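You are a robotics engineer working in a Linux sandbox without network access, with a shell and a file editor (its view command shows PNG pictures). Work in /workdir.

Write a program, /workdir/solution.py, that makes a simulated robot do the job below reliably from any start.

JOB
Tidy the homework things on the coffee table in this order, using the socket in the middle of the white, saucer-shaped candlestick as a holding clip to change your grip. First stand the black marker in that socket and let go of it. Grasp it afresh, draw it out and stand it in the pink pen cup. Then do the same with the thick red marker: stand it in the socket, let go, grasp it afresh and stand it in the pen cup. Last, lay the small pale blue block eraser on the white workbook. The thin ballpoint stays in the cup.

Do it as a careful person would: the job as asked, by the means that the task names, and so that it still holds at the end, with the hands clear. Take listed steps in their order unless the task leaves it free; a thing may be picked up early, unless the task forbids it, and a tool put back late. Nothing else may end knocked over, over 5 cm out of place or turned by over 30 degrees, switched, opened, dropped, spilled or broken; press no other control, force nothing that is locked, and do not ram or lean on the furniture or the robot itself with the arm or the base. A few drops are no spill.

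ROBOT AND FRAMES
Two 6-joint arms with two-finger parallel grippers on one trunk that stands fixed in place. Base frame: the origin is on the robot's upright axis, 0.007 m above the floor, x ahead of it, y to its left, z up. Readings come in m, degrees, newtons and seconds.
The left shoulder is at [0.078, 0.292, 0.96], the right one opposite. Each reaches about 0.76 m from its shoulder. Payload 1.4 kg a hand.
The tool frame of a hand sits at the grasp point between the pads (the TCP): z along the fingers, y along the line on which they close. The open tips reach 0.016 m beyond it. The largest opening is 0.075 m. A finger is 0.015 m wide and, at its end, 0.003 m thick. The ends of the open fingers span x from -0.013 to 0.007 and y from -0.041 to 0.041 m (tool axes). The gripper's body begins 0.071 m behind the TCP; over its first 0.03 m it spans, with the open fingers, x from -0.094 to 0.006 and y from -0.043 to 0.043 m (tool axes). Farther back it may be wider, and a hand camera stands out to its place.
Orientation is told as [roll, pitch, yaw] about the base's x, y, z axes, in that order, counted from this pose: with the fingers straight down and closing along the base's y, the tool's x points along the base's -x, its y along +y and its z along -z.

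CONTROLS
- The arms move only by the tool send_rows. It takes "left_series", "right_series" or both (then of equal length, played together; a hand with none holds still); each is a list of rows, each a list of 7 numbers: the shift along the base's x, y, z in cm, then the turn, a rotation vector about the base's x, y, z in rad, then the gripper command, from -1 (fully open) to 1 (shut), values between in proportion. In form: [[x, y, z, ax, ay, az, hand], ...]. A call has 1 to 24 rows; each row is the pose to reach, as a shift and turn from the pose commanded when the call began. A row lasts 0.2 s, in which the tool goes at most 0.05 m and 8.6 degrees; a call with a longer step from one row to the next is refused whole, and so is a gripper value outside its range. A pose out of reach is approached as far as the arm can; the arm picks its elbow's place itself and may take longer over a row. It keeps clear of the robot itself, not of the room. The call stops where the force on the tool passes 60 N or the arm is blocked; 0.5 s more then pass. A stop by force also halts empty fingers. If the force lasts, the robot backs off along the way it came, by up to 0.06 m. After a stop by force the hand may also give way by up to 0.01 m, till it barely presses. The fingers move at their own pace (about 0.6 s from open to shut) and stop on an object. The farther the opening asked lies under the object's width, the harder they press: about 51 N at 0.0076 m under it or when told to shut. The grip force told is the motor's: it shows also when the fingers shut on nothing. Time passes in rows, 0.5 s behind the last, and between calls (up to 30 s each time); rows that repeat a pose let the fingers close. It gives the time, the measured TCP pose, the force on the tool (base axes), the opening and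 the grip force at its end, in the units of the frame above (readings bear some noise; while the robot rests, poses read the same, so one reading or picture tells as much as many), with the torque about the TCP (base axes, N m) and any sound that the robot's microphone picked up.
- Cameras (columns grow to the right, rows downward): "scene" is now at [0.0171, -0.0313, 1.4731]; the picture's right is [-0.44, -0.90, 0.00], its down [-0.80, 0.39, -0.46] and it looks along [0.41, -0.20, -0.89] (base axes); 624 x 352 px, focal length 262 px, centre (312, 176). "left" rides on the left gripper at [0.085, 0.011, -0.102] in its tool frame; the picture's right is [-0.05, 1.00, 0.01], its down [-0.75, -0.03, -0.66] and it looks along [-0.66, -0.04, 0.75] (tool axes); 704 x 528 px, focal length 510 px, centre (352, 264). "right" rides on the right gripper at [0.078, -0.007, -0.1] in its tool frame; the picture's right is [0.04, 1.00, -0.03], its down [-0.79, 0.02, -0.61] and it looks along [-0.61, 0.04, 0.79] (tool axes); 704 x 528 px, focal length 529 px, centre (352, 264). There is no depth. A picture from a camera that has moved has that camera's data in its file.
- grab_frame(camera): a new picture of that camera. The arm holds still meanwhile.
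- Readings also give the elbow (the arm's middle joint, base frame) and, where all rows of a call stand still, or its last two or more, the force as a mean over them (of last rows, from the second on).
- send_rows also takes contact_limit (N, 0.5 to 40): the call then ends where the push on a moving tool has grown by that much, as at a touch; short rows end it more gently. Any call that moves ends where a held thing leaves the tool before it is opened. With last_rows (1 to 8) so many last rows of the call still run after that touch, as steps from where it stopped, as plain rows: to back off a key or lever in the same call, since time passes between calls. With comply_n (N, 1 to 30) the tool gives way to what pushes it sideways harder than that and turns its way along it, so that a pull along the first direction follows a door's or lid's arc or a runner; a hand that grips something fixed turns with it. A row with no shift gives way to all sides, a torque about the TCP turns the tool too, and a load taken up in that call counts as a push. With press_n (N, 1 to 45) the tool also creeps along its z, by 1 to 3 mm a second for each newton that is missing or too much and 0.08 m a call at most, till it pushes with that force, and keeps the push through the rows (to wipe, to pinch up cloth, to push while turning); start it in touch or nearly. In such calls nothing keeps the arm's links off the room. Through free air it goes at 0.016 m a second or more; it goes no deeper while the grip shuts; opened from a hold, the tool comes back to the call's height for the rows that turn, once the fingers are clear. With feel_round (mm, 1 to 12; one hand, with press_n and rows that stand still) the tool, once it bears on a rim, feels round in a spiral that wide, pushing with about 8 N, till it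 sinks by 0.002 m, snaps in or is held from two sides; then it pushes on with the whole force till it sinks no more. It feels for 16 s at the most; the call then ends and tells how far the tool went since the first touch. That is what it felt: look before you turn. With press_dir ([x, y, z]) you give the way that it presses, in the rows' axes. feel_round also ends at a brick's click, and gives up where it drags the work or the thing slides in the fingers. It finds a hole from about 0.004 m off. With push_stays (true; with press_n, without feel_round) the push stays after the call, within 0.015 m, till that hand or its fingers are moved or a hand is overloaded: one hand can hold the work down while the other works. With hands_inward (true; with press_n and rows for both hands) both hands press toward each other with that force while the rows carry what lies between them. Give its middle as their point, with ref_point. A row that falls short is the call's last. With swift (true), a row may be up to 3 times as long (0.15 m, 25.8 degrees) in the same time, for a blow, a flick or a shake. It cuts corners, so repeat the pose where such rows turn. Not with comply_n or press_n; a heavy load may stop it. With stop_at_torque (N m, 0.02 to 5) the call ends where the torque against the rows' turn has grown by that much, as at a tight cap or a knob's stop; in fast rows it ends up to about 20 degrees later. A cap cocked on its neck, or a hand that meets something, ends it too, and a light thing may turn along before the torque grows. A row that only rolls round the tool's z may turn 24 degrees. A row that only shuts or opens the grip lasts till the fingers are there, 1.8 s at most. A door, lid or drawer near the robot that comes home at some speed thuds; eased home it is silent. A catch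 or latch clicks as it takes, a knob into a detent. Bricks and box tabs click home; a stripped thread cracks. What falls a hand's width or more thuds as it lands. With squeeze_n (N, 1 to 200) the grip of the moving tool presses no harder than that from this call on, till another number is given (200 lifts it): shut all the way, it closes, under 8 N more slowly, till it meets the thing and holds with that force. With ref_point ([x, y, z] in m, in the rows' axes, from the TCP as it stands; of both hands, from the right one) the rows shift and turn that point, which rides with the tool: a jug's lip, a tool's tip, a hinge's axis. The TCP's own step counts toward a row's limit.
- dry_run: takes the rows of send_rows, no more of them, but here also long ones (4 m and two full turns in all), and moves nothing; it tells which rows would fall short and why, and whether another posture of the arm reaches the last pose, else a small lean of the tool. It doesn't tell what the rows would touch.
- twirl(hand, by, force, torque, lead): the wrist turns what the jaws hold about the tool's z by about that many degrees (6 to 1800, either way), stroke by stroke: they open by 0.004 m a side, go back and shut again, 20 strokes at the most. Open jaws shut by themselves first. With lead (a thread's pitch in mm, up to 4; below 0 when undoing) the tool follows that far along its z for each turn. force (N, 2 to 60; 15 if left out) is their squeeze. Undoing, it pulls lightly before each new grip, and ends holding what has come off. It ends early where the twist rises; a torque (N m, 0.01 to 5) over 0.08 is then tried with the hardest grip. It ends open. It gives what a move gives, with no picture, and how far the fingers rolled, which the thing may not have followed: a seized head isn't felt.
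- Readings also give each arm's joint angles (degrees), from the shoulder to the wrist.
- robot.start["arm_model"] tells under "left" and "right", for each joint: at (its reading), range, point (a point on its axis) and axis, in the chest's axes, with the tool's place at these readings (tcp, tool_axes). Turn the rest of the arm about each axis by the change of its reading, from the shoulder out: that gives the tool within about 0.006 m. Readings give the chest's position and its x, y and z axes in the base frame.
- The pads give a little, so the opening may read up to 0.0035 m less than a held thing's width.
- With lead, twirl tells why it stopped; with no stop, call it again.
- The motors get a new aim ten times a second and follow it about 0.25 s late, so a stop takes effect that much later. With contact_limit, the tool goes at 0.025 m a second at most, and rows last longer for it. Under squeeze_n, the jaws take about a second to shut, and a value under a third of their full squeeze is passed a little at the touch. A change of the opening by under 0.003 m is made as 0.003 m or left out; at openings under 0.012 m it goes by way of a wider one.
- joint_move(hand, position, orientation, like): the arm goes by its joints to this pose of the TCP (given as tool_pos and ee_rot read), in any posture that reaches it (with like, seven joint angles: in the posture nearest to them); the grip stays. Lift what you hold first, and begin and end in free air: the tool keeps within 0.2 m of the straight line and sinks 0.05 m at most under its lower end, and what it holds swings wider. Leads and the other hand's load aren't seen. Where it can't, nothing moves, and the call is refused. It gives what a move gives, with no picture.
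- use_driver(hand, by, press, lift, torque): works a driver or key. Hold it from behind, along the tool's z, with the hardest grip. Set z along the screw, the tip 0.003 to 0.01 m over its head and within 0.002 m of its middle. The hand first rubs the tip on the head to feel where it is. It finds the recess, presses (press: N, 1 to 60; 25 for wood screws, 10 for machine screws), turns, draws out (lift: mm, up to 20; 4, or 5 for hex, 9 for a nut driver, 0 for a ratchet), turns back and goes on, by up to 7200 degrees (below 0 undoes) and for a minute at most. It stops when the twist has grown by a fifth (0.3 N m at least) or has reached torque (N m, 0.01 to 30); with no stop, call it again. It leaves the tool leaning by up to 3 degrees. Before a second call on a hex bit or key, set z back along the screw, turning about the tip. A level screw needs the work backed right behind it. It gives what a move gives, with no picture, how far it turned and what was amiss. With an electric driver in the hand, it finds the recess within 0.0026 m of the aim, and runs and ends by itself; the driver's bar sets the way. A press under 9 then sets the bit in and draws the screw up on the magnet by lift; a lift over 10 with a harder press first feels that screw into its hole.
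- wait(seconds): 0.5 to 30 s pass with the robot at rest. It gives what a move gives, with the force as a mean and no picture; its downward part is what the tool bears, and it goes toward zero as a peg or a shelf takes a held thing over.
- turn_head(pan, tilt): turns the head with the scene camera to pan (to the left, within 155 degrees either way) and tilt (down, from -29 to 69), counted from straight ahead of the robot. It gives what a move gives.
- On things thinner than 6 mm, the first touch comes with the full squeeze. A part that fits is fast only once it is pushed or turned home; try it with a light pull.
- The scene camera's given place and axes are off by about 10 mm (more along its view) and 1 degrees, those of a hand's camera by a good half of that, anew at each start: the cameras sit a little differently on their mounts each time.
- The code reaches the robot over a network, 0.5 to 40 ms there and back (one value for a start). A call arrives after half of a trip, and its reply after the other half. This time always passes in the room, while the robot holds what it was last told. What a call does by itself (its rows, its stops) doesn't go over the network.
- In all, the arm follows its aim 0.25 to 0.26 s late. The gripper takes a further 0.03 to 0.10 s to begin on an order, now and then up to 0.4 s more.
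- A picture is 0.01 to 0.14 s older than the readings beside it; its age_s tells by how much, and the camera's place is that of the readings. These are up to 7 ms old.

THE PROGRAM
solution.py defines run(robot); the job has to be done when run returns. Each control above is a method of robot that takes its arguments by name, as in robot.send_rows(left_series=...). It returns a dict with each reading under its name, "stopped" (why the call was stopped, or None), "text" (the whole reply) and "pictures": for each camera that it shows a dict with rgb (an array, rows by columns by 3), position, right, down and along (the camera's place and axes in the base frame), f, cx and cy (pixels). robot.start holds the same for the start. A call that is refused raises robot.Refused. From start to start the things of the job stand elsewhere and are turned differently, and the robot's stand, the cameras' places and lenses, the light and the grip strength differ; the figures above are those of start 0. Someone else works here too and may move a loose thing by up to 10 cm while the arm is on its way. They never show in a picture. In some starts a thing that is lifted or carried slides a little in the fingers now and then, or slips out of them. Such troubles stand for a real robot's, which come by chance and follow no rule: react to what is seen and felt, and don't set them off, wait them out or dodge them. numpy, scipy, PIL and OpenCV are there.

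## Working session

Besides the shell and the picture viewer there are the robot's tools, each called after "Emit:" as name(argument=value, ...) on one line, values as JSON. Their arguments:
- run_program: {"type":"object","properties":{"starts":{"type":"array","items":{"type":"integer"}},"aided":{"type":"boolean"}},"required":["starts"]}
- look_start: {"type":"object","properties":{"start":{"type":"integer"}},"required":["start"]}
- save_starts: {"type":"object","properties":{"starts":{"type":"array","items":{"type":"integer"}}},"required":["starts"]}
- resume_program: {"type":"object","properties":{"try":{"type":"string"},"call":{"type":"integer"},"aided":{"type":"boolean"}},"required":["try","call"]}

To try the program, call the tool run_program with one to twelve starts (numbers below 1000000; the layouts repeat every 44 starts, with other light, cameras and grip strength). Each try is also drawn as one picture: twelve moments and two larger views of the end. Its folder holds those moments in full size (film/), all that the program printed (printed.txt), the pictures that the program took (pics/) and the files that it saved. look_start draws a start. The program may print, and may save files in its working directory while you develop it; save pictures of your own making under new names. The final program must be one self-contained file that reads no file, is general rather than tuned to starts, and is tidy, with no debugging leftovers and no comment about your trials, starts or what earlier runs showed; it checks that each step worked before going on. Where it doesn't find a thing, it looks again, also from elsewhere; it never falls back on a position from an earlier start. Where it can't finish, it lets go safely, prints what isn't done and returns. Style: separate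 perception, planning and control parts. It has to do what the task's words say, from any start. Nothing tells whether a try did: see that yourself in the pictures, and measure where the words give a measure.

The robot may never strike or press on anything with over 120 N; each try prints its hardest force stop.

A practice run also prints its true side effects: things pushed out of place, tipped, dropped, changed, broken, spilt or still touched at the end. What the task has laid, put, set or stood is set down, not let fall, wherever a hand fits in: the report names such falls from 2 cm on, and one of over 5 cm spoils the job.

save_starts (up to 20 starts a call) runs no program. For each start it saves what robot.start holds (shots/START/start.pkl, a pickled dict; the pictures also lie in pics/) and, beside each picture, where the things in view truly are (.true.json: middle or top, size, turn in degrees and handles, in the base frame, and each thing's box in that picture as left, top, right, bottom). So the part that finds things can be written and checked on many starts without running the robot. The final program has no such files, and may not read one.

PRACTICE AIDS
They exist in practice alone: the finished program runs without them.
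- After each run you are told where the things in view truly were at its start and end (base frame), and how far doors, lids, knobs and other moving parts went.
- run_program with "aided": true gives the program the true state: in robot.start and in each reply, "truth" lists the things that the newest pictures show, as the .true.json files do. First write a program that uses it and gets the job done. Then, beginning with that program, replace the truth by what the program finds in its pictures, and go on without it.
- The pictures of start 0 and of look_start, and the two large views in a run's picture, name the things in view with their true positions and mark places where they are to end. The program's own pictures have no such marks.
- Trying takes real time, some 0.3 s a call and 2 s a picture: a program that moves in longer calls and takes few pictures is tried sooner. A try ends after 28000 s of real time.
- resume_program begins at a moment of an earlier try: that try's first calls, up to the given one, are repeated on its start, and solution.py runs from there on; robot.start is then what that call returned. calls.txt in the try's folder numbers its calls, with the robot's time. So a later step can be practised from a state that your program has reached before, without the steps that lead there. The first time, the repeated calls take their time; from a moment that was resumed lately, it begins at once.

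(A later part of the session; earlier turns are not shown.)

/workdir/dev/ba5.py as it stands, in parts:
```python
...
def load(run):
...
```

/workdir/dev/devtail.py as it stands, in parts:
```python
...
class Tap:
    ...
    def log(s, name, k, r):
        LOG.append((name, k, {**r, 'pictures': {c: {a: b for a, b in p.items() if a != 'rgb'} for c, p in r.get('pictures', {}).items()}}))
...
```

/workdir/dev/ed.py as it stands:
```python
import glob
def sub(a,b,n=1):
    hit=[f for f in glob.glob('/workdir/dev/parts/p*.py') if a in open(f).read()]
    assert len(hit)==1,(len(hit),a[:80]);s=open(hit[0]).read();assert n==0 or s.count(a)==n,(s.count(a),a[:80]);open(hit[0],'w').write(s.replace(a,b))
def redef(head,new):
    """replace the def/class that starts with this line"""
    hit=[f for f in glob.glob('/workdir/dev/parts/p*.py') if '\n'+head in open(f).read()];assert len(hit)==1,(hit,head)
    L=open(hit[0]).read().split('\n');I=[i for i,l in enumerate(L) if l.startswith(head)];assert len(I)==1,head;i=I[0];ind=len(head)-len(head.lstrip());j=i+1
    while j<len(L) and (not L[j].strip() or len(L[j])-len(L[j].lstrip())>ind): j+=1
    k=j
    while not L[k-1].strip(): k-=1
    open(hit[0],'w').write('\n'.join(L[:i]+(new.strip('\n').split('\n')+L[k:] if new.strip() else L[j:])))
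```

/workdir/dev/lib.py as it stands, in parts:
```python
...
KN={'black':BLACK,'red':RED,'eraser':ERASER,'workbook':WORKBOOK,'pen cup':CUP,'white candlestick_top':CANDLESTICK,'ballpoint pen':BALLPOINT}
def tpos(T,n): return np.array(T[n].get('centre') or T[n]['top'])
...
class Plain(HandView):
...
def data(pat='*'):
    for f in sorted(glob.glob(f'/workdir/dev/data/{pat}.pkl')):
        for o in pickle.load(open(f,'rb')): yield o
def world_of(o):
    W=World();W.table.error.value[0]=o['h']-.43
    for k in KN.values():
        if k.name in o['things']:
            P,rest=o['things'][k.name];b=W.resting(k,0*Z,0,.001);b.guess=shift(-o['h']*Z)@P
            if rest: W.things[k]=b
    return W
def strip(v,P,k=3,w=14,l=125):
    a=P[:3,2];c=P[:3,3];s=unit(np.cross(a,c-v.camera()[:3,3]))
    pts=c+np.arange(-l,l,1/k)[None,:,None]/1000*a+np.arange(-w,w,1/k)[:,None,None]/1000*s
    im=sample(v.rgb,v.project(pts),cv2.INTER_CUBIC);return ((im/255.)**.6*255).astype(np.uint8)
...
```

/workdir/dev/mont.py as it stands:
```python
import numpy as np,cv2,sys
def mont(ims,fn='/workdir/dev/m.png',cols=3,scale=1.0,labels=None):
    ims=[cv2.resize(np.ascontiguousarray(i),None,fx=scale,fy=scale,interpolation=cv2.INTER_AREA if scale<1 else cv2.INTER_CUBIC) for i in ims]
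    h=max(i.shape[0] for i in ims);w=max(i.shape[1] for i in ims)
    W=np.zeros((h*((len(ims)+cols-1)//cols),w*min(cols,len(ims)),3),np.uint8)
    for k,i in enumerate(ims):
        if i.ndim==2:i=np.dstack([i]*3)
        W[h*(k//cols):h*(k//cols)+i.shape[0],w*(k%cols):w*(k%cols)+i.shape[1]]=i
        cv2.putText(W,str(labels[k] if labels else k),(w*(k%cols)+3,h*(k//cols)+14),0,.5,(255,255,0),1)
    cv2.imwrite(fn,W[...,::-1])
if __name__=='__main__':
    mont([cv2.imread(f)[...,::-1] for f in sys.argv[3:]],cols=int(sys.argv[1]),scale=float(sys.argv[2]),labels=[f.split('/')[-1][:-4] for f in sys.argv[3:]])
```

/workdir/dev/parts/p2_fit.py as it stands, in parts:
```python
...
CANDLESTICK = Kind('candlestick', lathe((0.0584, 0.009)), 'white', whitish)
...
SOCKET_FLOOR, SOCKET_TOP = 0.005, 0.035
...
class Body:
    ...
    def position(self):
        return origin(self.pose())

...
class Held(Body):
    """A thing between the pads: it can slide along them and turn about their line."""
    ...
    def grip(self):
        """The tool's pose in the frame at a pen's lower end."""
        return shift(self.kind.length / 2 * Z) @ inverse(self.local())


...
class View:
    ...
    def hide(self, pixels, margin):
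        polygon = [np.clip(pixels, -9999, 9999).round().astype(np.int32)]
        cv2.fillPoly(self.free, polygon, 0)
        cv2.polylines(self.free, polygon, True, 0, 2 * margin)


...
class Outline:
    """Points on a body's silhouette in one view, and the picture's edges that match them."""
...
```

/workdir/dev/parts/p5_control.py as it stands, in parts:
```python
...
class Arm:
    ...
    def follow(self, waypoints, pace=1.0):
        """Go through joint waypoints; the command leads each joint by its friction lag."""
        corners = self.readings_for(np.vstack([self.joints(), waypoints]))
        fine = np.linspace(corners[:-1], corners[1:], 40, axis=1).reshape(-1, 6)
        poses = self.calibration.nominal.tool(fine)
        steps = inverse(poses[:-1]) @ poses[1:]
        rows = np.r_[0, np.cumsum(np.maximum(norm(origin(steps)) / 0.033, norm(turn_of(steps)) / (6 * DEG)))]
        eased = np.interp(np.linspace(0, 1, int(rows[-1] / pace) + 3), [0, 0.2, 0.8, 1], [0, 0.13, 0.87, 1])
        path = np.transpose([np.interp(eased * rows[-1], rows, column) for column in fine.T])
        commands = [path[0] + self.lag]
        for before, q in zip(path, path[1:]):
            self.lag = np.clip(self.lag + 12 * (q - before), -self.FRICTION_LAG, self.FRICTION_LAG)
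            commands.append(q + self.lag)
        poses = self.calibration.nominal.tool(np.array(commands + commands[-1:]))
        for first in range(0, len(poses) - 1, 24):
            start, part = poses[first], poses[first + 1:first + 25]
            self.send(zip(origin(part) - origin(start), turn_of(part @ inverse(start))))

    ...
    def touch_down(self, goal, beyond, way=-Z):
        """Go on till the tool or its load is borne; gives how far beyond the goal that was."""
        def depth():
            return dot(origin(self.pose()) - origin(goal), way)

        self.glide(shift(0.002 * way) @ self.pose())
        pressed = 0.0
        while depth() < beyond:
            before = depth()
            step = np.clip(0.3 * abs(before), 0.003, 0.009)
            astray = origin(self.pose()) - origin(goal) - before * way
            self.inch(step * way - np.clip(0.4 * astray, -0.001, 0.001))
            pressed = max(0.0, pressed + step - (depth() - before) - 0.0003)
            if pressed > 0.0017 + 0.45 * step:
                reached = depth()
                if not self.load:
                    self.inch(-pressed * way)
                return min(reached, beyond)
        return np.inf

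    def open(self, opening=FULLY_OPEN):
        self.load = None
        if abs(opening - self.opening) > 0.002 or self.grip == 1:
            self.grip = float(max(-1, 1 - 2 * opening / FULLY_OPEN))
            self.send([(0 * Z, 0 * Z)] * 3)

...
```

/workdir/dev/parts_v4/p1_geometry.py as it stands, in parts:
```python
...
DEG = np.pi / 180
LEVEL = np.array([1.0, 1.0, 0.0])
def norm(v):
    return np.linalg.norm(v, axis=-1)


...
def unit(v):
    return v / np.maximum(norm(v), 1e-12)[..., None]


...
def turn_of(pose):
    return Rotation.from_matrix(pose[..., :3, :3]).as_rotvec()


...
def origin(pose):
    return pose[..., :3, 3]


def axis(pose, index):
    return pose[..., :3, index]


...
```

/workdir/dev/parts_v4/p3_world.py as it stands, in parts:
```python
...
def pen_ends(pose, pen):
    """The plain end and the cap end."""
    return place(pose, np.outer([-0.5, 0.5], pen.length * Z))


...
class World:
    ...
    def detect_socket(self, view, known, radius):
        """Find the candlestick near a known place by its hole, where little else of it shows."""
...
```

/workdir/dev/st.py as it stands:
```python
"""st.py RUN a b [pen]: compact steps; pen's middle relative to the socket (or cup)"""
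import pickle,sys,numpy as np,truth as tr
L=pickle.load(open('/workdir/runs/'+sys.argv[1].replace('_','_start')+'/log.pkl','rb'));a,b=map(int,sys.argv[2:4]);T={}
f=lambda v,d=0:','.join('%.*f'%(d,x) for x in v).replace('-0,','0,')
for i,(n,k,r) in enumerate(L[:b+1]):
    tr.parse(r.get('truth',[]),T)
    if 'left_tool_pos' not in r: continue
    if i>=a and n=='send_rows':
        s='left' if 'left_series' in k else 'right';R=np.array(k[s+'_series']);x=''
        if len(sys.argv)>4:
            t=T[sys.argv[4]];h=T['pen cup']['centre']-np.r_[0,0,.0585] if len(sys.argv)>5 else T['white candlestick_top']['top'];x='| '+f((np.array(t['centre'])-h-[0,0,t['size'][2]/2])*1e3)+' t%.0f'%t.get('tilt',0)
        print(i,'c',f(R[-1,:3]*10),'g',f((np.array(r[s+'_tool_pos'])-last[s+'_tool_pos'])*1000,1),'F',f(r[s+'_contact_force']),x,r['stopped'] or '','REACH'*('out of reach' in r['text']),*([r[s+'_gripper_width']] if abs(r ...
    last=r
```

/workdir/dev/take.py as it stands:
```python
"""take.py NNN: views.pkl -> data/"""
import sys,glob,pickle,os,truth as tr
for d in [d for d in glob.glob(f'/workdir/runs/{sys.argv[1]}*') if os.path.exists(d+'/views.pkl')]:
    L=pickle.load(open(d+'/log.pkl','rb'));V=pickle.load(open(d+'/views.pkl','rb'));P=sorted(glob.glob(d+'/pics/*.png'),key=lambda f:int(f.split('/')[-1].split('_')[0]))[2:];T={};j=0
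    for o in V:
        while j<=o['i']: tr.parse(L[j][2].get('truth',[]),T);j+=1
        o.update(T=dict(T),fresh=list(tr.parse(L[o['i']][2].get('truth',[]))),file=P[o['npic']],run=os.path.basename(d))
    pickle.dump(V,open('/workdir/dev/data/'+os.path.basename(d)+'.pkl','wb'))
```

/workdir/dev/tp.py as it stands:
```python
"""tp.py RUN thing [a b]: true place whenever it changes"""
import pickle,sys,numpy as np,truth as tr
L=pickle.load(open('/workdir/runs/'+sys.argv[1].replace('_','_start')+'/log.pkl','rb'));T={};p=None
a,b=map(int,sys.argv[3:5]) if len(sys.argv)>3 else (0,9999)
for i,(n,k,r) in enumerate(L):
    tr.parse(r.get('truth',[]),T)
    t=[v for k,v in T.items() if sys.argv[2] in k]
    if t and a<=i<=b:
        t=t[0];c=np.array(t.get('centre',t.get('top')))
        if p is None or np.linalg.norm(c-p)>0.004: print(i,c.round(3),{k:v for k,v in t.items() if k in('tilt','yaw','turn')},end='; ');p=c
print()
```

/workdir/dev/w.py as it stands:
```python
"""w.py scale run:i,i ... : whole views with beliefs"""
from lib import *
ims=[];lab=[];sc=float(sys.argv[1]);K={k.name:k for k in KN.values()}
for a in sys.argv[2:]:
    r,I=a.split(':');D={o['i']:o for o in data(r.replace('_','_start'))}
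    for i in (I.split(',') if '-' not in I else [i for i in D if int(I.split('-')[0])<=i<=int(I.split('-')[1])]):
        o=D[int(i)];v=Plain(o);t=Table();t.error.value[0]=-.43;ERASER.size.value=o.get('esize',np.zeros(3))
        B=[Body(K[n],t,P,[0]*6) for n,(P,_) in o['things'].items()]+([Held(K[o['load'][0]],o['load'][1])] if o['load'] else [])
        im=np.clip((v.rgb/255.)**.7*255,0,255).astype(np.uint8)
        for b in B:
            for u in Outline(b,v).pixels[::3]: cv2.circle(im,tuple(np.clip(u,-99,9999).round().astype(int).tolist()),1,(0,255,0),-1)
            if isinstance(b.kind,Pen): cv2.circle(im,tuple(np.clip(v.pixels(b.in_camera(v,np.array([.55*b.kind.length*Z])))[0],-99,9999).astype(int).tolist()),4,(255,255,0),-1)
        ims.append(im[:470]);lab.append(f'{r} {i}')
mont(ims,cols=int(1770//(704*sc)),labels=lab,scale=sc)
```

Emit:
run_program(starts=[13,32,2,16,20,21,22,23,24,25,26,27], aided=true)

```text
start 13: the program ran to its end; ended at 716 s after 441 calls; force stops 0; side effects: none; picture: runs/018_start13/film.png
truly, at the start (base frame, m): marker middle [0.562, 0.018, 0.449], turned 87.0 degrees; white candlestick top [0.381, -0.23, 0.447], turned -132.0 degrees; pen cup top [0.391, -0.08, 0.445], turned 128.0 degrees; marker middle [0.563, -0.052, 0.449], turned 87.0 degrees; eraser middle [0.574, -0.199, 0.454], turned 5.0 degrees; workbook middle [0.381, 0.268, 0.448], turned 6.0 degrees; ballpoint pen middle [0.376, -0.093, 0.528], turned 127.0 degrees; pen cup middle [0.391, -0.08, 0.504], turned 128.0 degrees; enamel candlestick middle [0.372, -0.24, 0.459], turned -132.0 degrees; coffee table middle [0.389, -0.112, 0.217], turned 85.0 degrees
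truly, at the end (base frame, m): marker middle [0.363, -0.068, 0.553], turned -72.0 degrees; white candlestick top [0.38, -0.23, 0.447], turned -132.0 degrees; marker middle [0.395, -0.091, 0.538], turned 53.0 degrees; eraser middle [0.379, 0.264, 0.468], turned 77.0 degrees; workbook middle [0.381, 0.268, 0.448], turned 6.0 degrees
Trying again: the black marker is not seen where it was.
Trying again: a move was refused: row 9 steps farther than a row can; nothing moved.
Trying again: a move was refused: row 11 steps farther than a row can; nothing moved.
Trying again: the eraser is not seen where it was.

start 32: the program ran to its end; ended at 651 s after 407 calls; force stops 0; side effects: none; picture: runs/018_start32/film.png
truly, at the start (base frame, m): marker middle [0.537, 0.084, 0.447], turned 94.0 degrees; white candlestick top [0.408, -0.157, 0.445], turned -176.0 degrees; pen cup top [0.356, -0.02, 0.444], turned -159.0 degrees; marker middle [0.551, 0.062, 0.447], turned 94.0 degrees; eraser middle [0.566, -0.078, 0.454], turned 132.0 degrees; workbook middle [0.354, 0.33, 0.447], turned -175.0 degrees; ballpoint pen middle [0.363, -0.038, 0.527], turned -160.0 degrees; pen cup middle [0.356, -0.02, 0.503], turned -159.0 degrees; enamel candlestick middle [0.395, -0.158, 0.457], turned -176.0 degrees; coffee table middle [0.39, -0.018, 0.221], turned 92.0 degrees; glass middle [0.249, -0.409, 0.505], turned 94.0 degrees
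truly, at the end (base frame, m): marker middle [0.337, -0.043, 0.551], turned -127.0 degrees; white candlestick top [0.404, -0.157, 0.445], turned -176.0 degrees; pen cup top [0.356, -0.02, 0.444], turned -159.0 degrees; marker middle [0.364, -0.013, 0.536], turned -88.0 degrees; eraser middle [0.352, 0.33, 0.468], turned 155.0 degrees; workbook middle [0.354, 0.33, 0.447], turned -175.0 degrees; glass middle [0.249, -0.409, 0.505], turned 94.0 degrees
Trying again: the eraser is not seen where it was.

start 2: the program ran to its end; ended at 447 s after 295 calls; force stops 0; side effects: none; picture: runs/018_start2/film.png
truly, at the start (base frame, m): marker middle [0.399, -0.133, 0.461], turned -92.0 degrees; white candlestick top [0.563, 0.141, 0.459], turned -2.0 degrees; marker middle [0.396, -0.063, 0.461], turned -92.0 degrees; eraser middle [0.424, 0.029, 0.467], turned 142.0 degrees; workbook middle [0.615, -0.333, 0.46], turned 170.0 degrees; enamel candlestick middle [0.576, 0.14, 0.471], turned -2.0 degrees; ballpoint pen middle [0.601, -0.042, 0.54], turned -75.0 degrees; pen cup middle [0.582, -0.048, 0.516], turned -74.0 degrees; coffee table middle [0.567, 0.001, 0.231], turned -93.0 degrees
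truly, at the end (base frame, m): marker middle [0.601, -0.054, 0.565], turned -41.0 degrees; white candlestick top [0.564, 0.141, 0.459], turned -2.0 degrees; marker middle [0.587, -0.054, 0.55], turned 105.0 degrees; eraser middle [0.605, -0.33, 0.481], turned 80.0 degrees; workbook middle [0.615, -0.333, 0.46], turned 170.0 degrees

start 16: the program ran to its end; ended at 548 s after 354 calls; force stops 0; side effects: none; picture: runs/018_start16/film.png
truly, at the start (base frame, m): marker middle [0.417, -0.069, 0.426], turned -90.0 degrees; white candlestick top [0.562, 0.157, 0.424], turned 0.0 degrees; marker middle [0.413, -0.093, 0.426], turned -90.0 degrees; eraser middle [0.407, 0.115, 0.431], turned 87.0 degrees; workbook middle [0.614, -0.288, 0.425], turned -171.0 degrees; ballpoint pen middle [0.563, -0.002, 0.505], turned 43.0 degrees; enamel candlestick middle [0.574, 0.157, 0.436], turned 0.0 degrees; pen cup middle [0.577, -0.016, 0.481], turned 44.0 degrees; coffee table middle [0.568, 0.017, 0.206], turned -92.0 degrees
truly, at the end (base frame, m): marker middle [0.548, -0.021, 0.529], turned 34.0 degrees; white candlestick top [0.575, 0.154, 0.424], turned -1.0 degrees; marker middle [0.589, -0.01, 0.515], turned 8.0 degrees; eraser middle [0.623, -0.286, 0.445], turned -101.0 degrees; workbook middle [0.614, -0.288, 0.425], turned -171.0 degrees
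Trying again: the red marker did not go into the socket.

start 20: the program ran to its end; ended at 514 s after 314 calls; force stops 0; side effects: none; picture: runs/018_start20/film.png
truly, at the start (base frame, m): marker middle [0.386, -0.045, 0.45], turned -89.0 degrees; white candlestick top [0.536, 0.235, 0.448], turned 1.0 degrees; marker middle [0.38, 0.023, 0.45], turned -89.0 degrees; eraser middle [0.456, 0.136, 0.457], turned 123.0 degrees; workbook middle [0.576, -0.208, 0.45], turned -165.0 degrees; ballpoint pen middle [0.563, 0.077, 0.53], turned -2.0 degrees; pen cup middle [0.564, 0.057, 0.506], turned -1.0 degrees; enamel candlestick middle [0.549, 0.235, 0.46], turned 1.0 degrees; coffee table middle [0.547, 0.095, 0.222], turned -91.0 degrees
truly, at the end (base frame, m): white candlestick top [0.537, 0.235, 0.448], turned 1.0 degrees; marker middle [0.573, 0.08, 0.538], turned 66.0 degrees; eraser middle [0.578, -0.206, 0.471], turned -75.0 degrees; workbook middle [0.576, -0.208, 0.45], turned -165.0 degrees; round speaker pairing button middle [0.186, -0.83, 0.478], slid to -0.0 (shut 0.0, open 0.002)
truly, parts that move: round speaker pairing button slides from 0 (shut) to 2 (open) mm: -0 at the start, -0 to -0 on the way, -0 at the end
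Trying again: the eraser is not seen where it was.

start 21: the program ran to its end; ended at 456 s after 291 calls; force stops 0; side effects: none; picture: runs/018_start21/film.png
truly, at the start (base frame, m): marker middle [0.269, 0.027, 0.419], turned -96.0 degrees; white candlestick top [0.433, 0.235, 0.416], turned -6.0 degrees; marker middle [0.263, 0.002, 0.419], turned -96.0 degrees; eraser middle [0.309, 0.122, 0.425], turned -30.0 degrees; workbook middle [0.383, -0.23, 0.418], turned 80.0 degrees; ballpoint pen middle [0.455, 0.072, 0.498], turned -97.0 degrees; pen cup middle [0.436, 0.074, 0.474], turned -96.0 degrees; enamel candlestick middle [0.446, 0.234, 0.428], turned -6.0 degrees; coffee table middle [0.426, 0.095, 0.202], turned -98.0 degrees
truly, at the end (base frame, m): marker middle [0.438, 0.083, 0.523], turned 161.0 degrees; white candlestick top [0.437, 0.232, 0.416], turned -6.0 degrees; marker middle [0.441, 0.059, 0.508], turned 39.0 degrees; eraser middle [0.381, -0.229, 0.439], turned 70.0 degrees; workbook middle [0.383, -0.23, 0.418], turned 80.0 degrees

start 22: the program ran to its end; ended at 462 s after 298 calls; force stops 0; side effects: none; picture: runs/018_start22/film.png
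truly, at the start (base frame, m): marker middle [0.368, 0.014, 0.431], turned -86.0 degrees; white candlestick top [0.494, 0.254, 0.428], turned 4.0 degrees; marker middle [0.355, 0.035, 0.431], turned -86.0 degrees; eraser middle [0.371, 0.205, 0.436], turned -180.0 degrees; workbook middle [0.554, -0.227, 0.43], turned 33.0 degrees; enamel candlestick middle [0.507, 0.255, 0.44], turned 4.0 degrees; ballpoint pen middle [0.522, 0.095, 0.51], turned 81.0 degrees; pen cup middle [0.542, 0.093, 0.486], turned 82.0 degrees; coffee table middle [0.513, 0.115, 0.207], turned -87.0 degrees; glass middle [0.649, 0.501, 0.488], turned -86.0 degrees
truly, at the end (base frame, m): marker middle [0.54, 0.107, 0.535], turned -72.0 degrees; white candlestick top [0.494, 0.254, 0.428], turned 4.0 degrees; marker middle [0.537, 0.082, 0.52], turned 41.0 degrees; eraser middle [0.557, -0.225, 0.45], turned -97.0 degrees; workbook middle [0.554, -0.227, 0.43], turned 33.0 degrees; round speaker pairing button middle [0.335, -0.82, 0.469], slid to -0.0 (shut 0.0, open 0.002)
truly, parts that move: round speaker pairing button slides from 0 (shut) to 2 (open) mm: -0 at the start, -0 to -0 on the way, -0 at the end
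Trying again: a move was refused: row 6 steps farther than a row can; nothing moved.

start 23: the program ran to its end; ended at 351 s after 245 calls; force stops 0; side effects: none; picture: runs/018_start23/film.png
truly, at the start (base frame, m): marker middle [0.308, -0.26, 0.435], turned -90.0 degrees; white candlestick top [0.453, -0.03, 0.433], turned 0.0 degrees; marker middle [0.296, -0.237, 0.435], turned -90.0 degrees; eraser middle [0.354, -0.069, 0.441], turned -26.0 degrees; workbook middle [0.431, -0.453, 0.434], turned -173.0 degrees; ballpoint pen middle [0.482, -0.208, 0.514], turned 145.0 degrees; pen cup middle [0.492, -0.192, 0.49], turned 146.0 degrees; enamel candlestick middle [0.465, -0.03, 0.445], turned 0.0 degrees; coffee table middle [0.461, -0.17, 0.211], turned -92.0 degrees
truly, at the end (base frame, m): marker middle [0.481, -0.185, 0.539], turned 44.0 degrees; white candlestick top [0.453, -0.03, 0.433], turned 0.0 degrees; marker middle [0.497, -0.2, 0.524], turned -5.0 degrees; eraser middle [0.432, -0.453, 0.455], turned -63.0 degrees; workbook middle [0.431, -0.453, 0.434], turned -173.0 degrees

start 24: the program ran to its end; ended at 428 s after 273 calls; force stops 0; side effects: none; picture: runs/018_start24/film.png
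truly, at the start (base frame, m): marker middle [0.397, -0.081, 0.444], turned -89.0 degrees; white candlestick top [0.547, 0.2, 0.442], turned 1.0 degrees; marker middle [0.391, -0.012, 0.444], turned -89.0 degrees; eraser middle [0.371, 0.138, 0.45], turned 81.0 degrees; workbook middle [0.588, -0.27, 0.443], turned -172.0 degrees; ballpoint pen middle [0.587, 0.064, 0.523], turned -34.0 degrees; pen cup middle [0.576, 0.047, 0.499], turned -33.0 degrees; enamel candlestick middle [0.56, 0.2, 0.454], turned 1.0 degrees; coffee table middle [0.558, 0.06, 0.215], turned -91.0 degrees
truly, at the end (base frame, m): marker middle [0.579, 0.07, 0.542], turned -169.0 degrees; white candlestick top [0.55, 0.198, 0.442], turned 1.0 degrees; marker middle [0.584, 0.039, 0.533], turned 123.0 degrees; eraser middle [0.592, -0.271, 0.464], turned 18.0 degrees; workbook middle [0.589, -0.27, 0.443], turned -172.0 degrees
Trying again: the eraser is not seen where it was.

start 25: the program ran to its end; ended at 471 s after 309 calls; force stops 0; side effects: none; picture: runs/018_start25/film.png
truly, at the start (base frame, m): marker middle [0.321, -0.018, 0.445], turned -90.0 degrees; white candlestick top [0.467, 0.212, 0.443], turned 0.0 degrees; marker middle [0.309, 0.004, 0.445], turned -90.0 degrees; eraser middle [0.337, 0.158, 0.451], turned 106.0 degrees; workbook middle [0.495, -0.254, 0.445], turned -97.0 degrees; ballpoint pen middle [0.507, 0.052, 0.524], turned -91.0 degrees; pen cup middle [0.487, 0.052, 0.5], turned -90.0 degrees; enamel candlestick middle [0.48, 0.212, 0.455], turned 0.0 degrees; coffee table middle [0.475, 0.072, 0.22], turned -92.0 degrees; glass middle [0.643, 0.45, 0.503], turned -90.0 degrees
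truly, at the end (base frame, m): marker middle [0.488, 0.022, 0.548], turned 26.0 degrees; white candlestick top [0.469, 0.212, 0.443], turned 0.0 degrees; marker middle [0.483, 0.064, 0.534], turned -143.0 degrees; eraser middle [0.497, -0.254, 0.465], turned 73.0 degrees; workbook middle [0.497, -0.254, 0.445], turned -97.0 degrees
Trying again: the black marker did not go down to the bottom of the cup.
Trying again: the eraser is not seen where it was.

start 26: the program ran to its end; ended at 460 s after 286 calls; force stops 0; side effects: none; picture: runs/018_start26/film.png
truly, at the start (base frame, m): marker middle [0.378, -0.056, 0.421], turned -93.0 degrees; white candlestick top [0.53, 0.162, 0.419], turned -3.0 degrees; marker middle [0.373, -0.08, 0.421], turned -93.0 degrees; eraser middle [0.333, 0.033, 0.428], turned 154.0 degrees; workbook middle [0.595, -0.336, 0.421], turned -95.0 degrees; ballpoint pen middle [0.541, -0.015, 0.501], turned 76.0 degrees; pen cup middle [0.561, -0.018, 0.477], turned 77.0 degrees; enamel candlestick middle [0.543, 0.161, 0.431], turned -3.0 degrees; coffee table middle [0.531, 0.022, 0.204], turned -95.0 degrees
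truly, at the end (base frame, m): marker middle [0.539, -0.001, 0.524], turned 97.0 degrees; white candlestick top [0.531, 0.159, 0.419], turned -4.0 degrees; marker middle [0.546, -0.037, 0.51], turned 119.0 degrees; eraser middle [0.597, -0.336, 0.442], turned 95.0 degrees; workbook middle [0.595, -0.336, 0.421], turned -95.0 degrees
Trying again: the black marker is not seen where it was.

start 27: the program ran to its end; ended at 504 s after 324 calls; force stops 0; side effects: none; picture: runs/018_start27/film.png
truly, at the start (base frame, m): marker middle [0.267, -0.175, 0.448], turned -92.0 degrees; white candlestick top [0.431, 0.1, 0.446], turned -2.0 degrees; pen cup top [0.452, -0.08, 0.445], turned -131.0 degrees; marker middle [0.264, -0.105, 0.448], turned -92.0 degrees; eraser middle [0.285, 0.03, 0.455], turned 145.0 degrees; workbook middle [0.41, -0.352, 0.448], turned -159.0 degrees; ballpoint pen middle [0.468, -0.092, 0.527], turned -132.0 degrees; pen cup middle [0.452, -0.08, 0.503], turned -131.0 degrees; enamel candlestick middle [0.443, 0.1, 0.458], turned -2.0 degrees; coffee table middle [0.435, -0.04, 0.216], turned -93.0 degrees
truly, at the end (base frame, m): marker middle [0.445, -0.089, 0.552], turned 102.0 degrees; white candlestick top [0.432, 0.098, 0.446], turned -1.0 degrees; marker middle [0.459, -0.073, 0.537], turned 15.0 degrees; eraser middle [0.402, -0.349, 0.469], turned 91.0 degrees; workbook middle [0.41, -0.352, 0.448], turned -159.0 degrees
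```

```bash
cd /workdir/dev && export OMP_NUM_THREADS=1 && python3 take.py 018 && cat > sb.py <<'EOF'
"""sb.py NNN: setbacks with call numbers"""
import glob,sys,re
for d in sorted(glob.glob(f'/workdir/runs/{sys.argv[1]}_start*')):
    try: L=open(d+'/trace.txt').read().split('\n')
    except: print(d,'no trace');continue
    o=[]
    for n,l in enumerate(L):
        if '!!' in l:
            ind=len(l[4:])-len(l[4:].lstrip());j=n+1
            while j<len(L) and L[j] and len(L[j][4:])-len(L[j][4:].lstrip())>ind: j+=1
            o.append('%s %s'%(L[j-1].split()[0],l.split('!! ')[1][4:44]))
    print(d.split('start')[1],open(d+'/use.txt').read().strip(),o)
EOF
python3 sb.py 018; python3 ev.py 018_16 130 260| cut -c1-1000; python3 ev.py 018_25 60 170 | cut -c1-900; python3 tp.py 018_26 black 0 70;  python3 tp.py 018_13 black 0 70
```

```text
13 395 MB 58 s ['84 black marker is not seen where it was', '195 ve was refused: row 9 steps farther than', '226 ve was refused: row 11 steps farther tha', '371 eraser is not seen where it was']
16 348 MB 34 s []
2 337 MB 29 s []
20 343 MB 34 s ['274 eraser is not seen where it was']
21 365 MB 33 s []
22 353 MB 30 s ['17 ve was refused: row 6 steps farther than', '17 ve was refused: row 6 steps farther than']
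23 346 MB 26 s []
24 342 MB 28 s ['234 eraser is not seen where it was']
25 342 MB 35 s ['271 eraser is not seen where it was']
26 361 MB 31 s ['51 black marker is not seen where it was']
27 369 MB 41 s []
32 377 MB 47 s ['370 eraser is not seen where it was']
136 ds(black cup) 0.64 t11; 136 ds(bp cup) 0.62; 140 plan_pick(red)>-0.0557 left; 140 plan_relay(red)>0.0102 right; 146 td(right 0.0080)>0.0004; 152 grasp(right red); 156 td(right)>-0.0003; 170 plan_pick(red)>0.0100 left; 178 td(left 0.0080)>-0.0010; 184 grasp(left red); 188 mh(red:0.00) 0.72 t4; 191 mh(red:0.00) 0.64 t2; 194 mh(red:0.00) 0.61 t4; 196 td(left lean0)>0.0096; 212 mh(red:0.61) 0.62 t5; 215 mh(red:0.61) 0.65 t2; 218 mh(red:0.61) 0.65 t0; 226 td(left lean0)>0.0023; 240 ds(red cs) 0.74 t0; 240 plan_regrasp(red)>0.0046 left; 246 grasp(left red); 253 mh(red:0.00) 0.48 t3; 256 td(left lean4)>-0.0042; 
64 mh(black:0.00) 0.46 t0; 67 mh(black:0.00) 0.49 t0; 70 mh(black:0.00) 0.50 t1; 79 td(left lean0)>0.0005; 92 ds(black cs) 0.71 t0; 92 plan_regrasp(black)>0.0119 left; 98 grasp(left black); 105 mh(black:0.00) 0.62 t4; 108 td(left lean3)>-0.1159; 116 ds(bp cup) 0.80; 118 mh(black:0.62) 0.59 t3; 120 td(left lean3)>-0.0031; 145 ds(black cup) 0.72 t11; 145 ds(bp cup) 0.77; 147 plan_pick(red)>0.0120 left; 153 td(left 0.0080)>-0.0015; 159 grasp(left red); 164 mh(red:0.00) 0.54 t0; 167 detect_socket(cs:0.00 0.0030)>None; 167 mh(red:0.00) 0.54 t0; 
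0 [ 0.378 -0.056  0.421] {'yaw': -93.0, 'tilt': 90}; 
0 [0.562 0.018 0.449] {'yaw': 87.0, 'tilt': 90}; 63 [0.559 0.02  0.494] {'yaw': 87.0, 'tilt': 91}; 64 [0.372 0.04  0.509] {'yaw': -40.0, 'tilt': 97}; 65 [0.365 0.023 0.5  ] {'yaw': -48.0, 'tilt': 91}; 66 [0.365 0.022 0.477] {'yaw': -48.0, 'tilt': 91}; 68 [0.363 0.023 0.467] {'yaw': -48.0, 'tilt': 91}; 69 [0.363 0.023 0.461] {'yaw': -48.0, 'tilt': 91}; 70 [0.363 0.023 0.457] {'yaw': -48.0, 'tilt': 91}; 
```

```bash
cd /workdir/dev && export OMP_NUM_THREADS=1 && python3 st.py 018_16 186 205 red | cut -c1-150; echo; python3 st.py 018_25 104 125 black cup | cut -c1-150; python3 w.py 0.62 018_26:51 018_13:84,371 018_20:274 018_24:234 018_25:271,105 018_32:370 018_16:188,191,194,218
```

```text
186 c 9,-8,61 g -4.6,5.0,49.0 F 1,-1,-4 | -131,-233,-47 t84  
187 c 157,196,176 g 164.6,190.3,184.8 F -4,3,4 | -1,-1,96 t4  
189 c -7,-1,-23 g -5.8,-0.5,-18.5 F -3,3,3 | -7,-2,78 t2  
190 c 1,-3,-8 g 1.2,-3.8,-8.3 F -3,3,3 | -6,-7,70 t2  
192 c 7,14,-11 g 4.5,11.6,-13.9 F -3,1,3 | -2,5,56 t4  
193 c -1,-7,-6 g 1.9,-4.1,-5.3 F -3,4,4 | 1,4,51 t4  
195 c 7,1,7 g -0.5,2.3,-3.4 F 3,-4,-4 | 0,3,47 t3  
196 c -5,4,-16 g 1.8,-1.8,-1.5 F -4,3,4 | 2,1,46 t3  
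197 c 0,0,-2 g -0.7,0.5,-3.5 F -4,3,4 | 1,2,44 t3  
198 c 0,0,-3 g 0.2,-0.6,-1.8 F -3,2,4 | 1,1,42 t3  
199 c 0,0,-3 g 0.1,0.1,-2.8 F -4,2,4 | 1,1,39 t3  
200 c 0,0,-3 g -1.3,1.5,-2.7 F -5,2,3 | -1,2,36 t3  
201 c 0,0,-3 g -0.8,0.7,-3.8 F -5,2,3 | -2,3,33 t3  
202 c 0,0,-3 g 1.5,-1.4,-2.2 F -4,3,4 | 1,1,30 t3  
203 c 0,0,-3 g -0.4,0.1,-2.5 F -4,2,4 | 1,1,28 t3  
204 c 0,0,-3 g 1.7,-1.5,-1.7 F -5,3,6 | 2,1,26 t3  
205 c -1,0,-3 g 1.1,-0.5,0.0 F 0,-2,2 | 2,0,26 t3  

104 c 18,-192,80 g 21.1,-191.2,90.4 F -5,2,0 | 5,-23,149 t4  
106 c 5,7,19 g 0.1,5.8,6.7 F 13,-5,-2 | 3,-22,154 t3  
107 c -6,-4,-35 g -0.3,-3.5,-17.6 F -1,0,1 | 5,-23,138 t2  
108 c 3,1,-9 g 2.5,0.9,-14.8 F -6,3,-0 | 6,-24,123 t3  
109 c -2,2,-4 g -4.4,2.3,-7.8 F 2,-2,-1 | 0,-21,115 t4  
110 c 1,0,-9 g 2.2,-1.1,-2.8 F -10,4,2 | 4,-22,113 t3  
111 c 5,1,75 g 2.7,0.0,62.3 F 0,0,-2 | 5,-23,174 t3  
112 c 61,97,-136 g 66.7,95.2,-122.9 F 0,-1,1 | 78,25,61 t28  
114 c -188,-47,50 g -190.2,-44.8,49.0 F -1,1,0 | -122,32,105 t8  
115 c 24,-28,-30 g 22.4,-28.2,-34.9 F -7,7,2 | -90,18,70 t13  
117 c 100,-24,78 g 100.5,-25.9,84.5 F 0,0,1 | 6,-23,151 t3  
119 c -4,-7,-18 g -0.6,-3.8,-17.4 F 1,0,1 | 8,-24,133 t3  
120 c 1,-2,6 g -5.7,1.5,-8.8 F 6,-5,-2 | 2,-22,124 t4  
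121 c -4,4,-15 g 0.4,-0.5,-1.5 F -5,6,1 | 3,-23,123 t4  
122 c 1,1,-9 g -0.8,1.6,-11.5 F -5,6,2 | 0,-21,112 t4  
123 c 1,0,-9 g 2.5,-1.6,-5.6 F -2,2,3 | 4,-24,106 t4  
124 c 0,1,-9 g 0.0,0.8,-8.5 F 4,-4,1 | 3,-23,97 t3  
125 c 0,1,-9 g 0.9,0.3,-8.9 F -3,2,2 | 4,-24,89 t3  
```

View /workdir/dev/m.png

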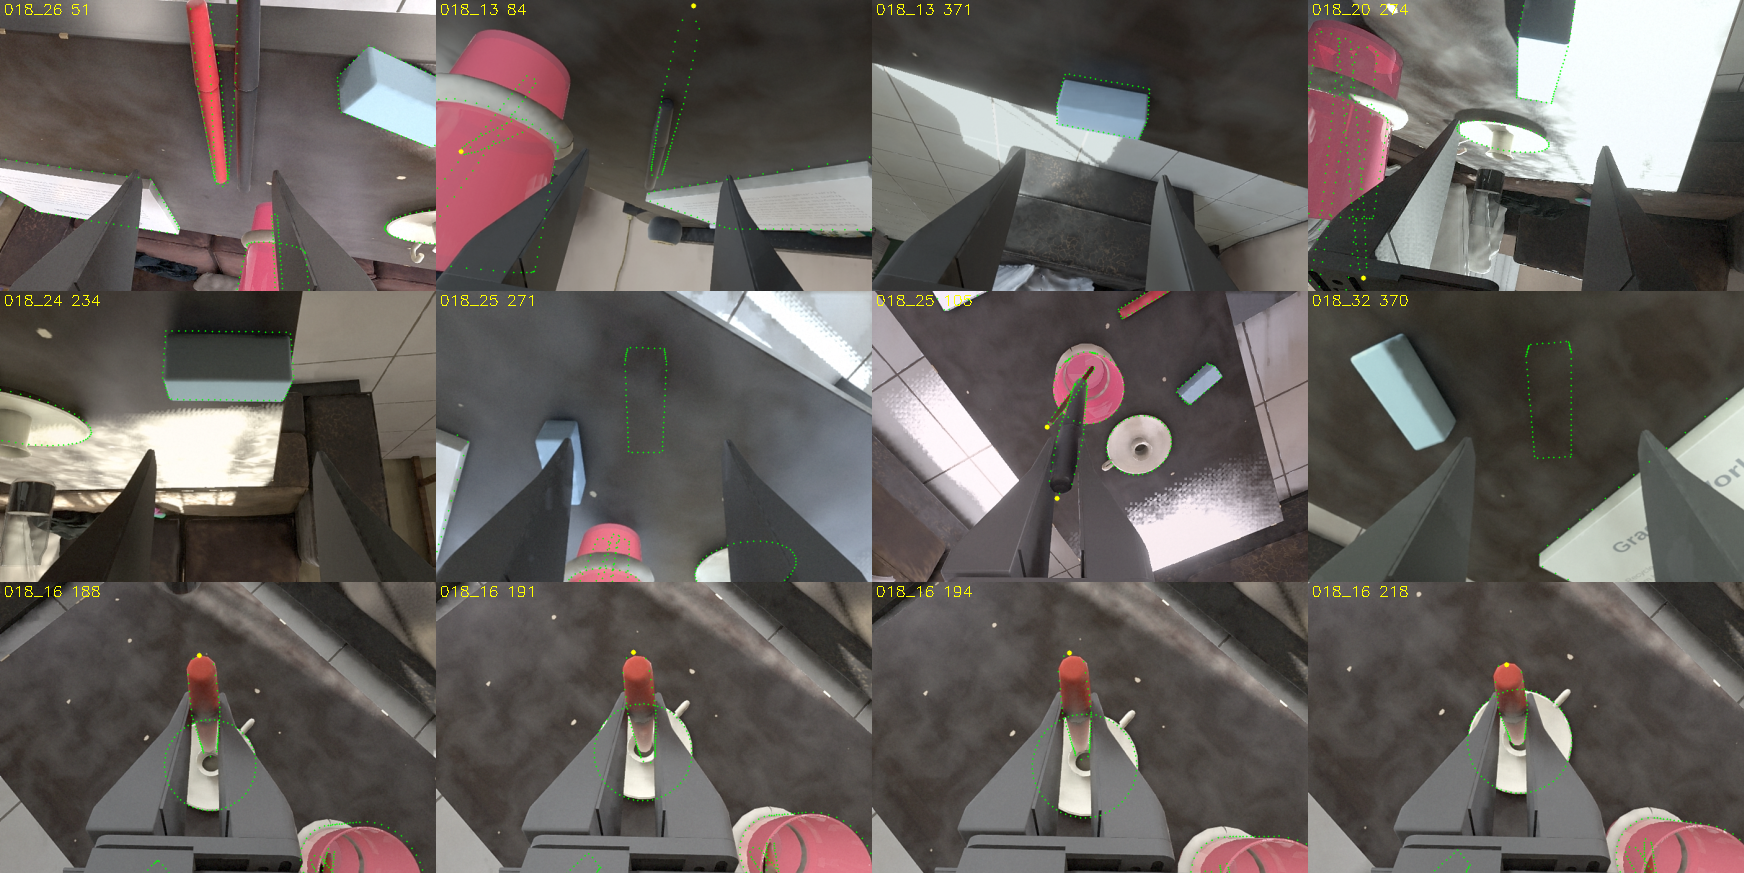

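```bash
cd /workdir/dev && export OMP_NUM_THREADS=1 && cat s5.py; python3 s5.py '018*' 2>&1 | cut -c1-140 | awk 'NR<=200' | tail -75 | grep -n '' | sed 's/^[0-9]*://' | awk '{k=$1; print}' | tr -s ' ' | tail -n 75 | grep 'start16\|_16 '
```

```text
from lib import *
last=None
for o in data('01[346]*'):
    if not o['load'] or o['load'][0]=='eraser': continue
    W=world_of(o);n=o['load'][0].split()[0];k=KN[n];cs=W.things[CANDLESTICK];P=o['tool']@o['load'][1];e=pen_ends(P,k)[0]-cs.position()
    if norm(e*LEVEL)>.03 or e[2]>.13: continue
    v=Plain(o);L=Held(k,o['load'][1]);v.hide(Outline(L,v).pixels,3);f=W.detect_socket(v,cs,.016)
    if not f: continue
    a=f.position();f.error.sigma[2]=.03;f.error.sigma[:2]=.03;fit([f],[v],[f.error],(6,4,3,2,2));ol=Outline(f,v)
    tm=tpos(o['T'],n)-tpos(o['T'],'white candlestick_top');bm=origin(P)-a-SOCKET_FLOOR*Z;d=tm-bm;ray=unit(a+.03*Z-origin(v.camera()));h=unit(ray*LEVEL)
    if last!=(o['run'],n): print(f"\n{o['run'][1:3]}{o['run'][9:]:2s} {n[0]} ray{np.degrees(np.arccos(-ray[2])):.0f}",end=' ');c=0
    last=o['run'],n;c+=1
    if c<4: print('| v%.1f true%+.0f saucer%+.0f along%+.0f side%+.0f'%(ol.visible.mean(),d[2]*1e3,(a-f.position())[2]*1e3,d@h*1e3,d@np.cross(Z,h)*1e3),end=' ')
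print(o['T']['black'])
```

```bash
cd /workdir/dev && export OMP_NUM_THREADS=1 && cat truth.py | head -30; python3 - <<'EOF'
import pickle
L=pickle.load(open('/workdir/runs/018_start16/log.pkl','rb'))
print([t for t in L[194][2]['truth'] if 'marker' in str(t)][:2])
EOF
cat > s6.py <<'EOF'
from lib import *
rows={}
for o in data(sys.argv[1]):
    if not o['load'] or o['load'][0]=='eraser': continue
    W=world_of(o);n=o['load'][0].split()[0];k=KN[n];cs=W.things[CANDLESTICK];P=o['tool']@o['load'][1];e=pen_ends(P,k)[0]-cs.position()
    if norm(e*LEVEL)>.03 or e[2]>.058: continue
    v=Plain(o);L=Held(k,o['load'][1]);v.hide(Outline(L,v).pixels,3);f=W.detect_socket(v,cs,.016)
    if not f: continue
    a=f.position()
    tm=tpos(o['T'],n)-tpos(o['T'],'white candlestick_top');bm=origin(P)-a-SOCKET_FLOOR*Z;d=tm-bm;h=unit(axis(o['tool'],2)*LEVEL)
    pr=o['prior'][0];ang=lambda H:np.degrees(np.arctan2(H[0,2],-H[2,2]))
    print('%s %s %d sl%.0f h%.0f dp%+.1f | z%+.0f al%+.1f sd%+.1f tilt %d/%.1f'%(o['run'][9:],n[0],o['i'],ang(pr),L.grip()[2,3]*1e3,ang(o['load'][1])-ang(pr),d[2]*1e3,d@h*1e3,d@np.cross(Z,h)*1e3,o['T'][n].get('tilt',0),np.degrees(np.arccos(P[2,2]))))
EOF
python3 s6.py '018*'
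```

```text
import json,os,pickle,numpy as np
def parse(L,T=None):
    T={} if T is None else T
    for t in L:
        n=t['name']
        if n=='marker': n='black' if t['size'][2]>0.2 else 'red'
        if 'top' in t: n+='_top'
        T[n]=t
    return T
def truth(s):
    T={}
    for c in ('scene','left','right'):
        parse(json.load(open(f'/workdir/shots/{s}/pics/000_{c}.true.json'))['things'],T)
    return T
def start(s): return pickle.load(open(f'/workdir/shots/{s}/start.pkl','rb'))
[{'name': 'marker', 'centre': [0.548, -0.021, 0.529], 'size': [0.015, 0.015, 0.215], 'yaw': 34.0, 'tilt': 11, 'foot_top_z': [0.422, 0.637]}, {'name': 'marker', 'centre': [0.568, 0.16, 0.568], 'size': [0.015, 0.015, 0.185], 'yaw': 38.0, 'tilt': 4, 'foot_top_z': [0.475, 0.661]}]
13 b 116 sl63 h133 dp-1.8 | z+2 al-0.1 sd+1.0 tilt 1/0.4
13 r 299 sl56 h106 dp-0.8 | z+0 al+2.2 sd-1.5 tilt 1/0.5
16 b 71 sl55 h132 dp-0.0 | z-1 al-1.2 sd+0.8 tilt 2/1.5
16 r 194 sl54 h148 dp-1.6 | z+5 al+1.9 sd+1.3 tilt 4/1.5
16 r 218 sl54 h147 dp-7.0 | z+4 al-0.8 sd-0.4 tilt 0/0.5
2 b 98 sl50 h178 dp-1.0 | z+0 al-0.7 sd-0.0 tilt 1/0.2
2 r 190 sl56 h115 dp-0.8 | z+1 al-0.5 sd-0.9 tilt 0/0.2
20 b 76 sl62 h131 dp+0.0 | z+0 al+0.9 sd+1.6 tilt 1/0.2
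20 r 163 sl62 h102 dp+0.2 | z+1 al+0.3 sd+1.7 tilt 1/1.0
21 b 71 sl74 h129 dp-0.6 | z+2 al-3.1 sd-1.1 tilt 1/0.3
21 r 158 sl68 h87 dp-1.9 | z-2 al+2.0 sd+0.9 tilt 1/0.0
22 b 72 sl62 h136 dp-0.6 | z+2 al+0.4 sd-0.5 tilt 0/0.1
22 r 160 sl62 h100 dp-1.0 | z-1 al-1.8 sd-1.7 tilt 0/0.3
23 b 55 sl55 h123 dp-0.4 | z+2 al-0.7 sd+0.4 tilt 0/0.1
23 r 145 sl56 h113 dp-0.4 | z+0 al-0.8 sd+0.1 tilt 1/0.5
24 r 159 sl62 h102 dp-0.4 | z-0 al-3.2 sd-0.1 tilt 0/0.4
25 b 70 sl62 h123 dp-0.2 | z-0 al-1.4 sd-0.8 tilt 1/0.8
25 r 170 sl62 h102 dp-0.4 | z-1 al-0.4 sd-1.3 tilt 0/0.1
26 b 82 sl68 h172 dp-0.4 | z+4 al-2.4 sd+0.0 tilt 1/0.2
26 r 175 sl62 h109 dp-1.2 | z-0 al+1.8 sd-0.9 tilt 1/0.6
27 b 101 sl62 h122 dp-1.0 | z-0 al-1.5 sd-0.7 tilt 1/0.2
27 r 225 sl62 h144 dp-1.0 | z-0 al-2.3 sd-0.7 tilt 1/0.2
32 b 102 sl55 h135 dp-1.2 | z+3 al+1.9 sd+1.6 tilt 0/2.0
32 r 230 sl55 h135 dp-0.8 | z+1 al+0.7 sd-0.5 tilt 1/0.4
```

```bash
cd /workdir/dev && export OMP_NUM_THREADS=1 && cat > e18.py <<'EOF'
from ed import *
sub("norm(origin(steps)) / 0.033, norm(turn_of(steps)) / (6 * DEG)","norm(origin(steps)) / 0.025, norm(turn_of(steps)) / (5 * DEG)")
sub('''            step = np.clip(0.3 * abs(before), 0.003, 0.009)
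''','''            step = 0.003 if pressed > 0.002 else np.clip(0.3 * abs(before), 0.003, 0.009)
''')
sub('''            pressed = max(0.0, pressed + step - (depth() - before) - 0.0003)
            if pressed > 0.0017 + 0.45 * step:
''','''            pressed = max(0.0, min(pressed, 0.0022) + step - (depth() - before) - 0.0003)
            if pressed > 0.003 and step < 0.004:
''')
EOF
python3 e18.py; python3 tp.py 018_13 black 70 100; grep -h 'detect_pen\|track' ../runs/018_start26/trace.txt | head -12 | tr -s ' ' | sed 's/ marker//g' | tr '\n' ';'; python3 w.py 0.62 018_26:44-58 018_13:80-83
```

```text
70 [0.363 0.023 0.457] {'yaw': -48.0, 'tilt': 91}; 71 [0.363 0.023 0.453] {'yaw': -48.0, 'tilt': 91}; 74 [0.363 0.022 0.449] {'yaw': -49.0, 'tilt': 90}; 75 [0.366 0.019 0.449] {'yaw': -49.0, 'tilt': 90}; 76 [0.359 0.027 0.449] {'yaw': -48.0, 'tilt': 90}; 83 [0.406 0.064 0.449] {'yaw': -48.0, 'tilt': 90}; 
 21 detect_pen(red [ 0.38 -0.07 0.42] 0.1200) -> red:0.87; 44 detect_pen(black [ 0.38 -0.08 0.42] 0.2000) -> black:0.63; 46 detect_pen(black [ 0.36 -0.07 0.42] 0.1200) -> black:0.64; 46 detect_pen(red [ 0.38 -0.08 0.42] 0.1200) -> red:0.84; 51 track_pen(black) -> False; 55 detect_pen(black [ 0.36 -0.07 0.43] 0.1200) -> black:0.52; 57 detect_pen(black [ 0.38 -0.06 0.42] 0.1200) -> black:0.62; 57 detect_pen(red [ 0.38 -0.08 0.42] 0.1200) -> red:0.86; 61 track_pen(black) -> True;107 track_pen(black) -> True;151 detect_pen(red [ 0.38 -0.08 0.42] 0.1200) -> red:0.84;155 track_pen(red) -> True;
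```

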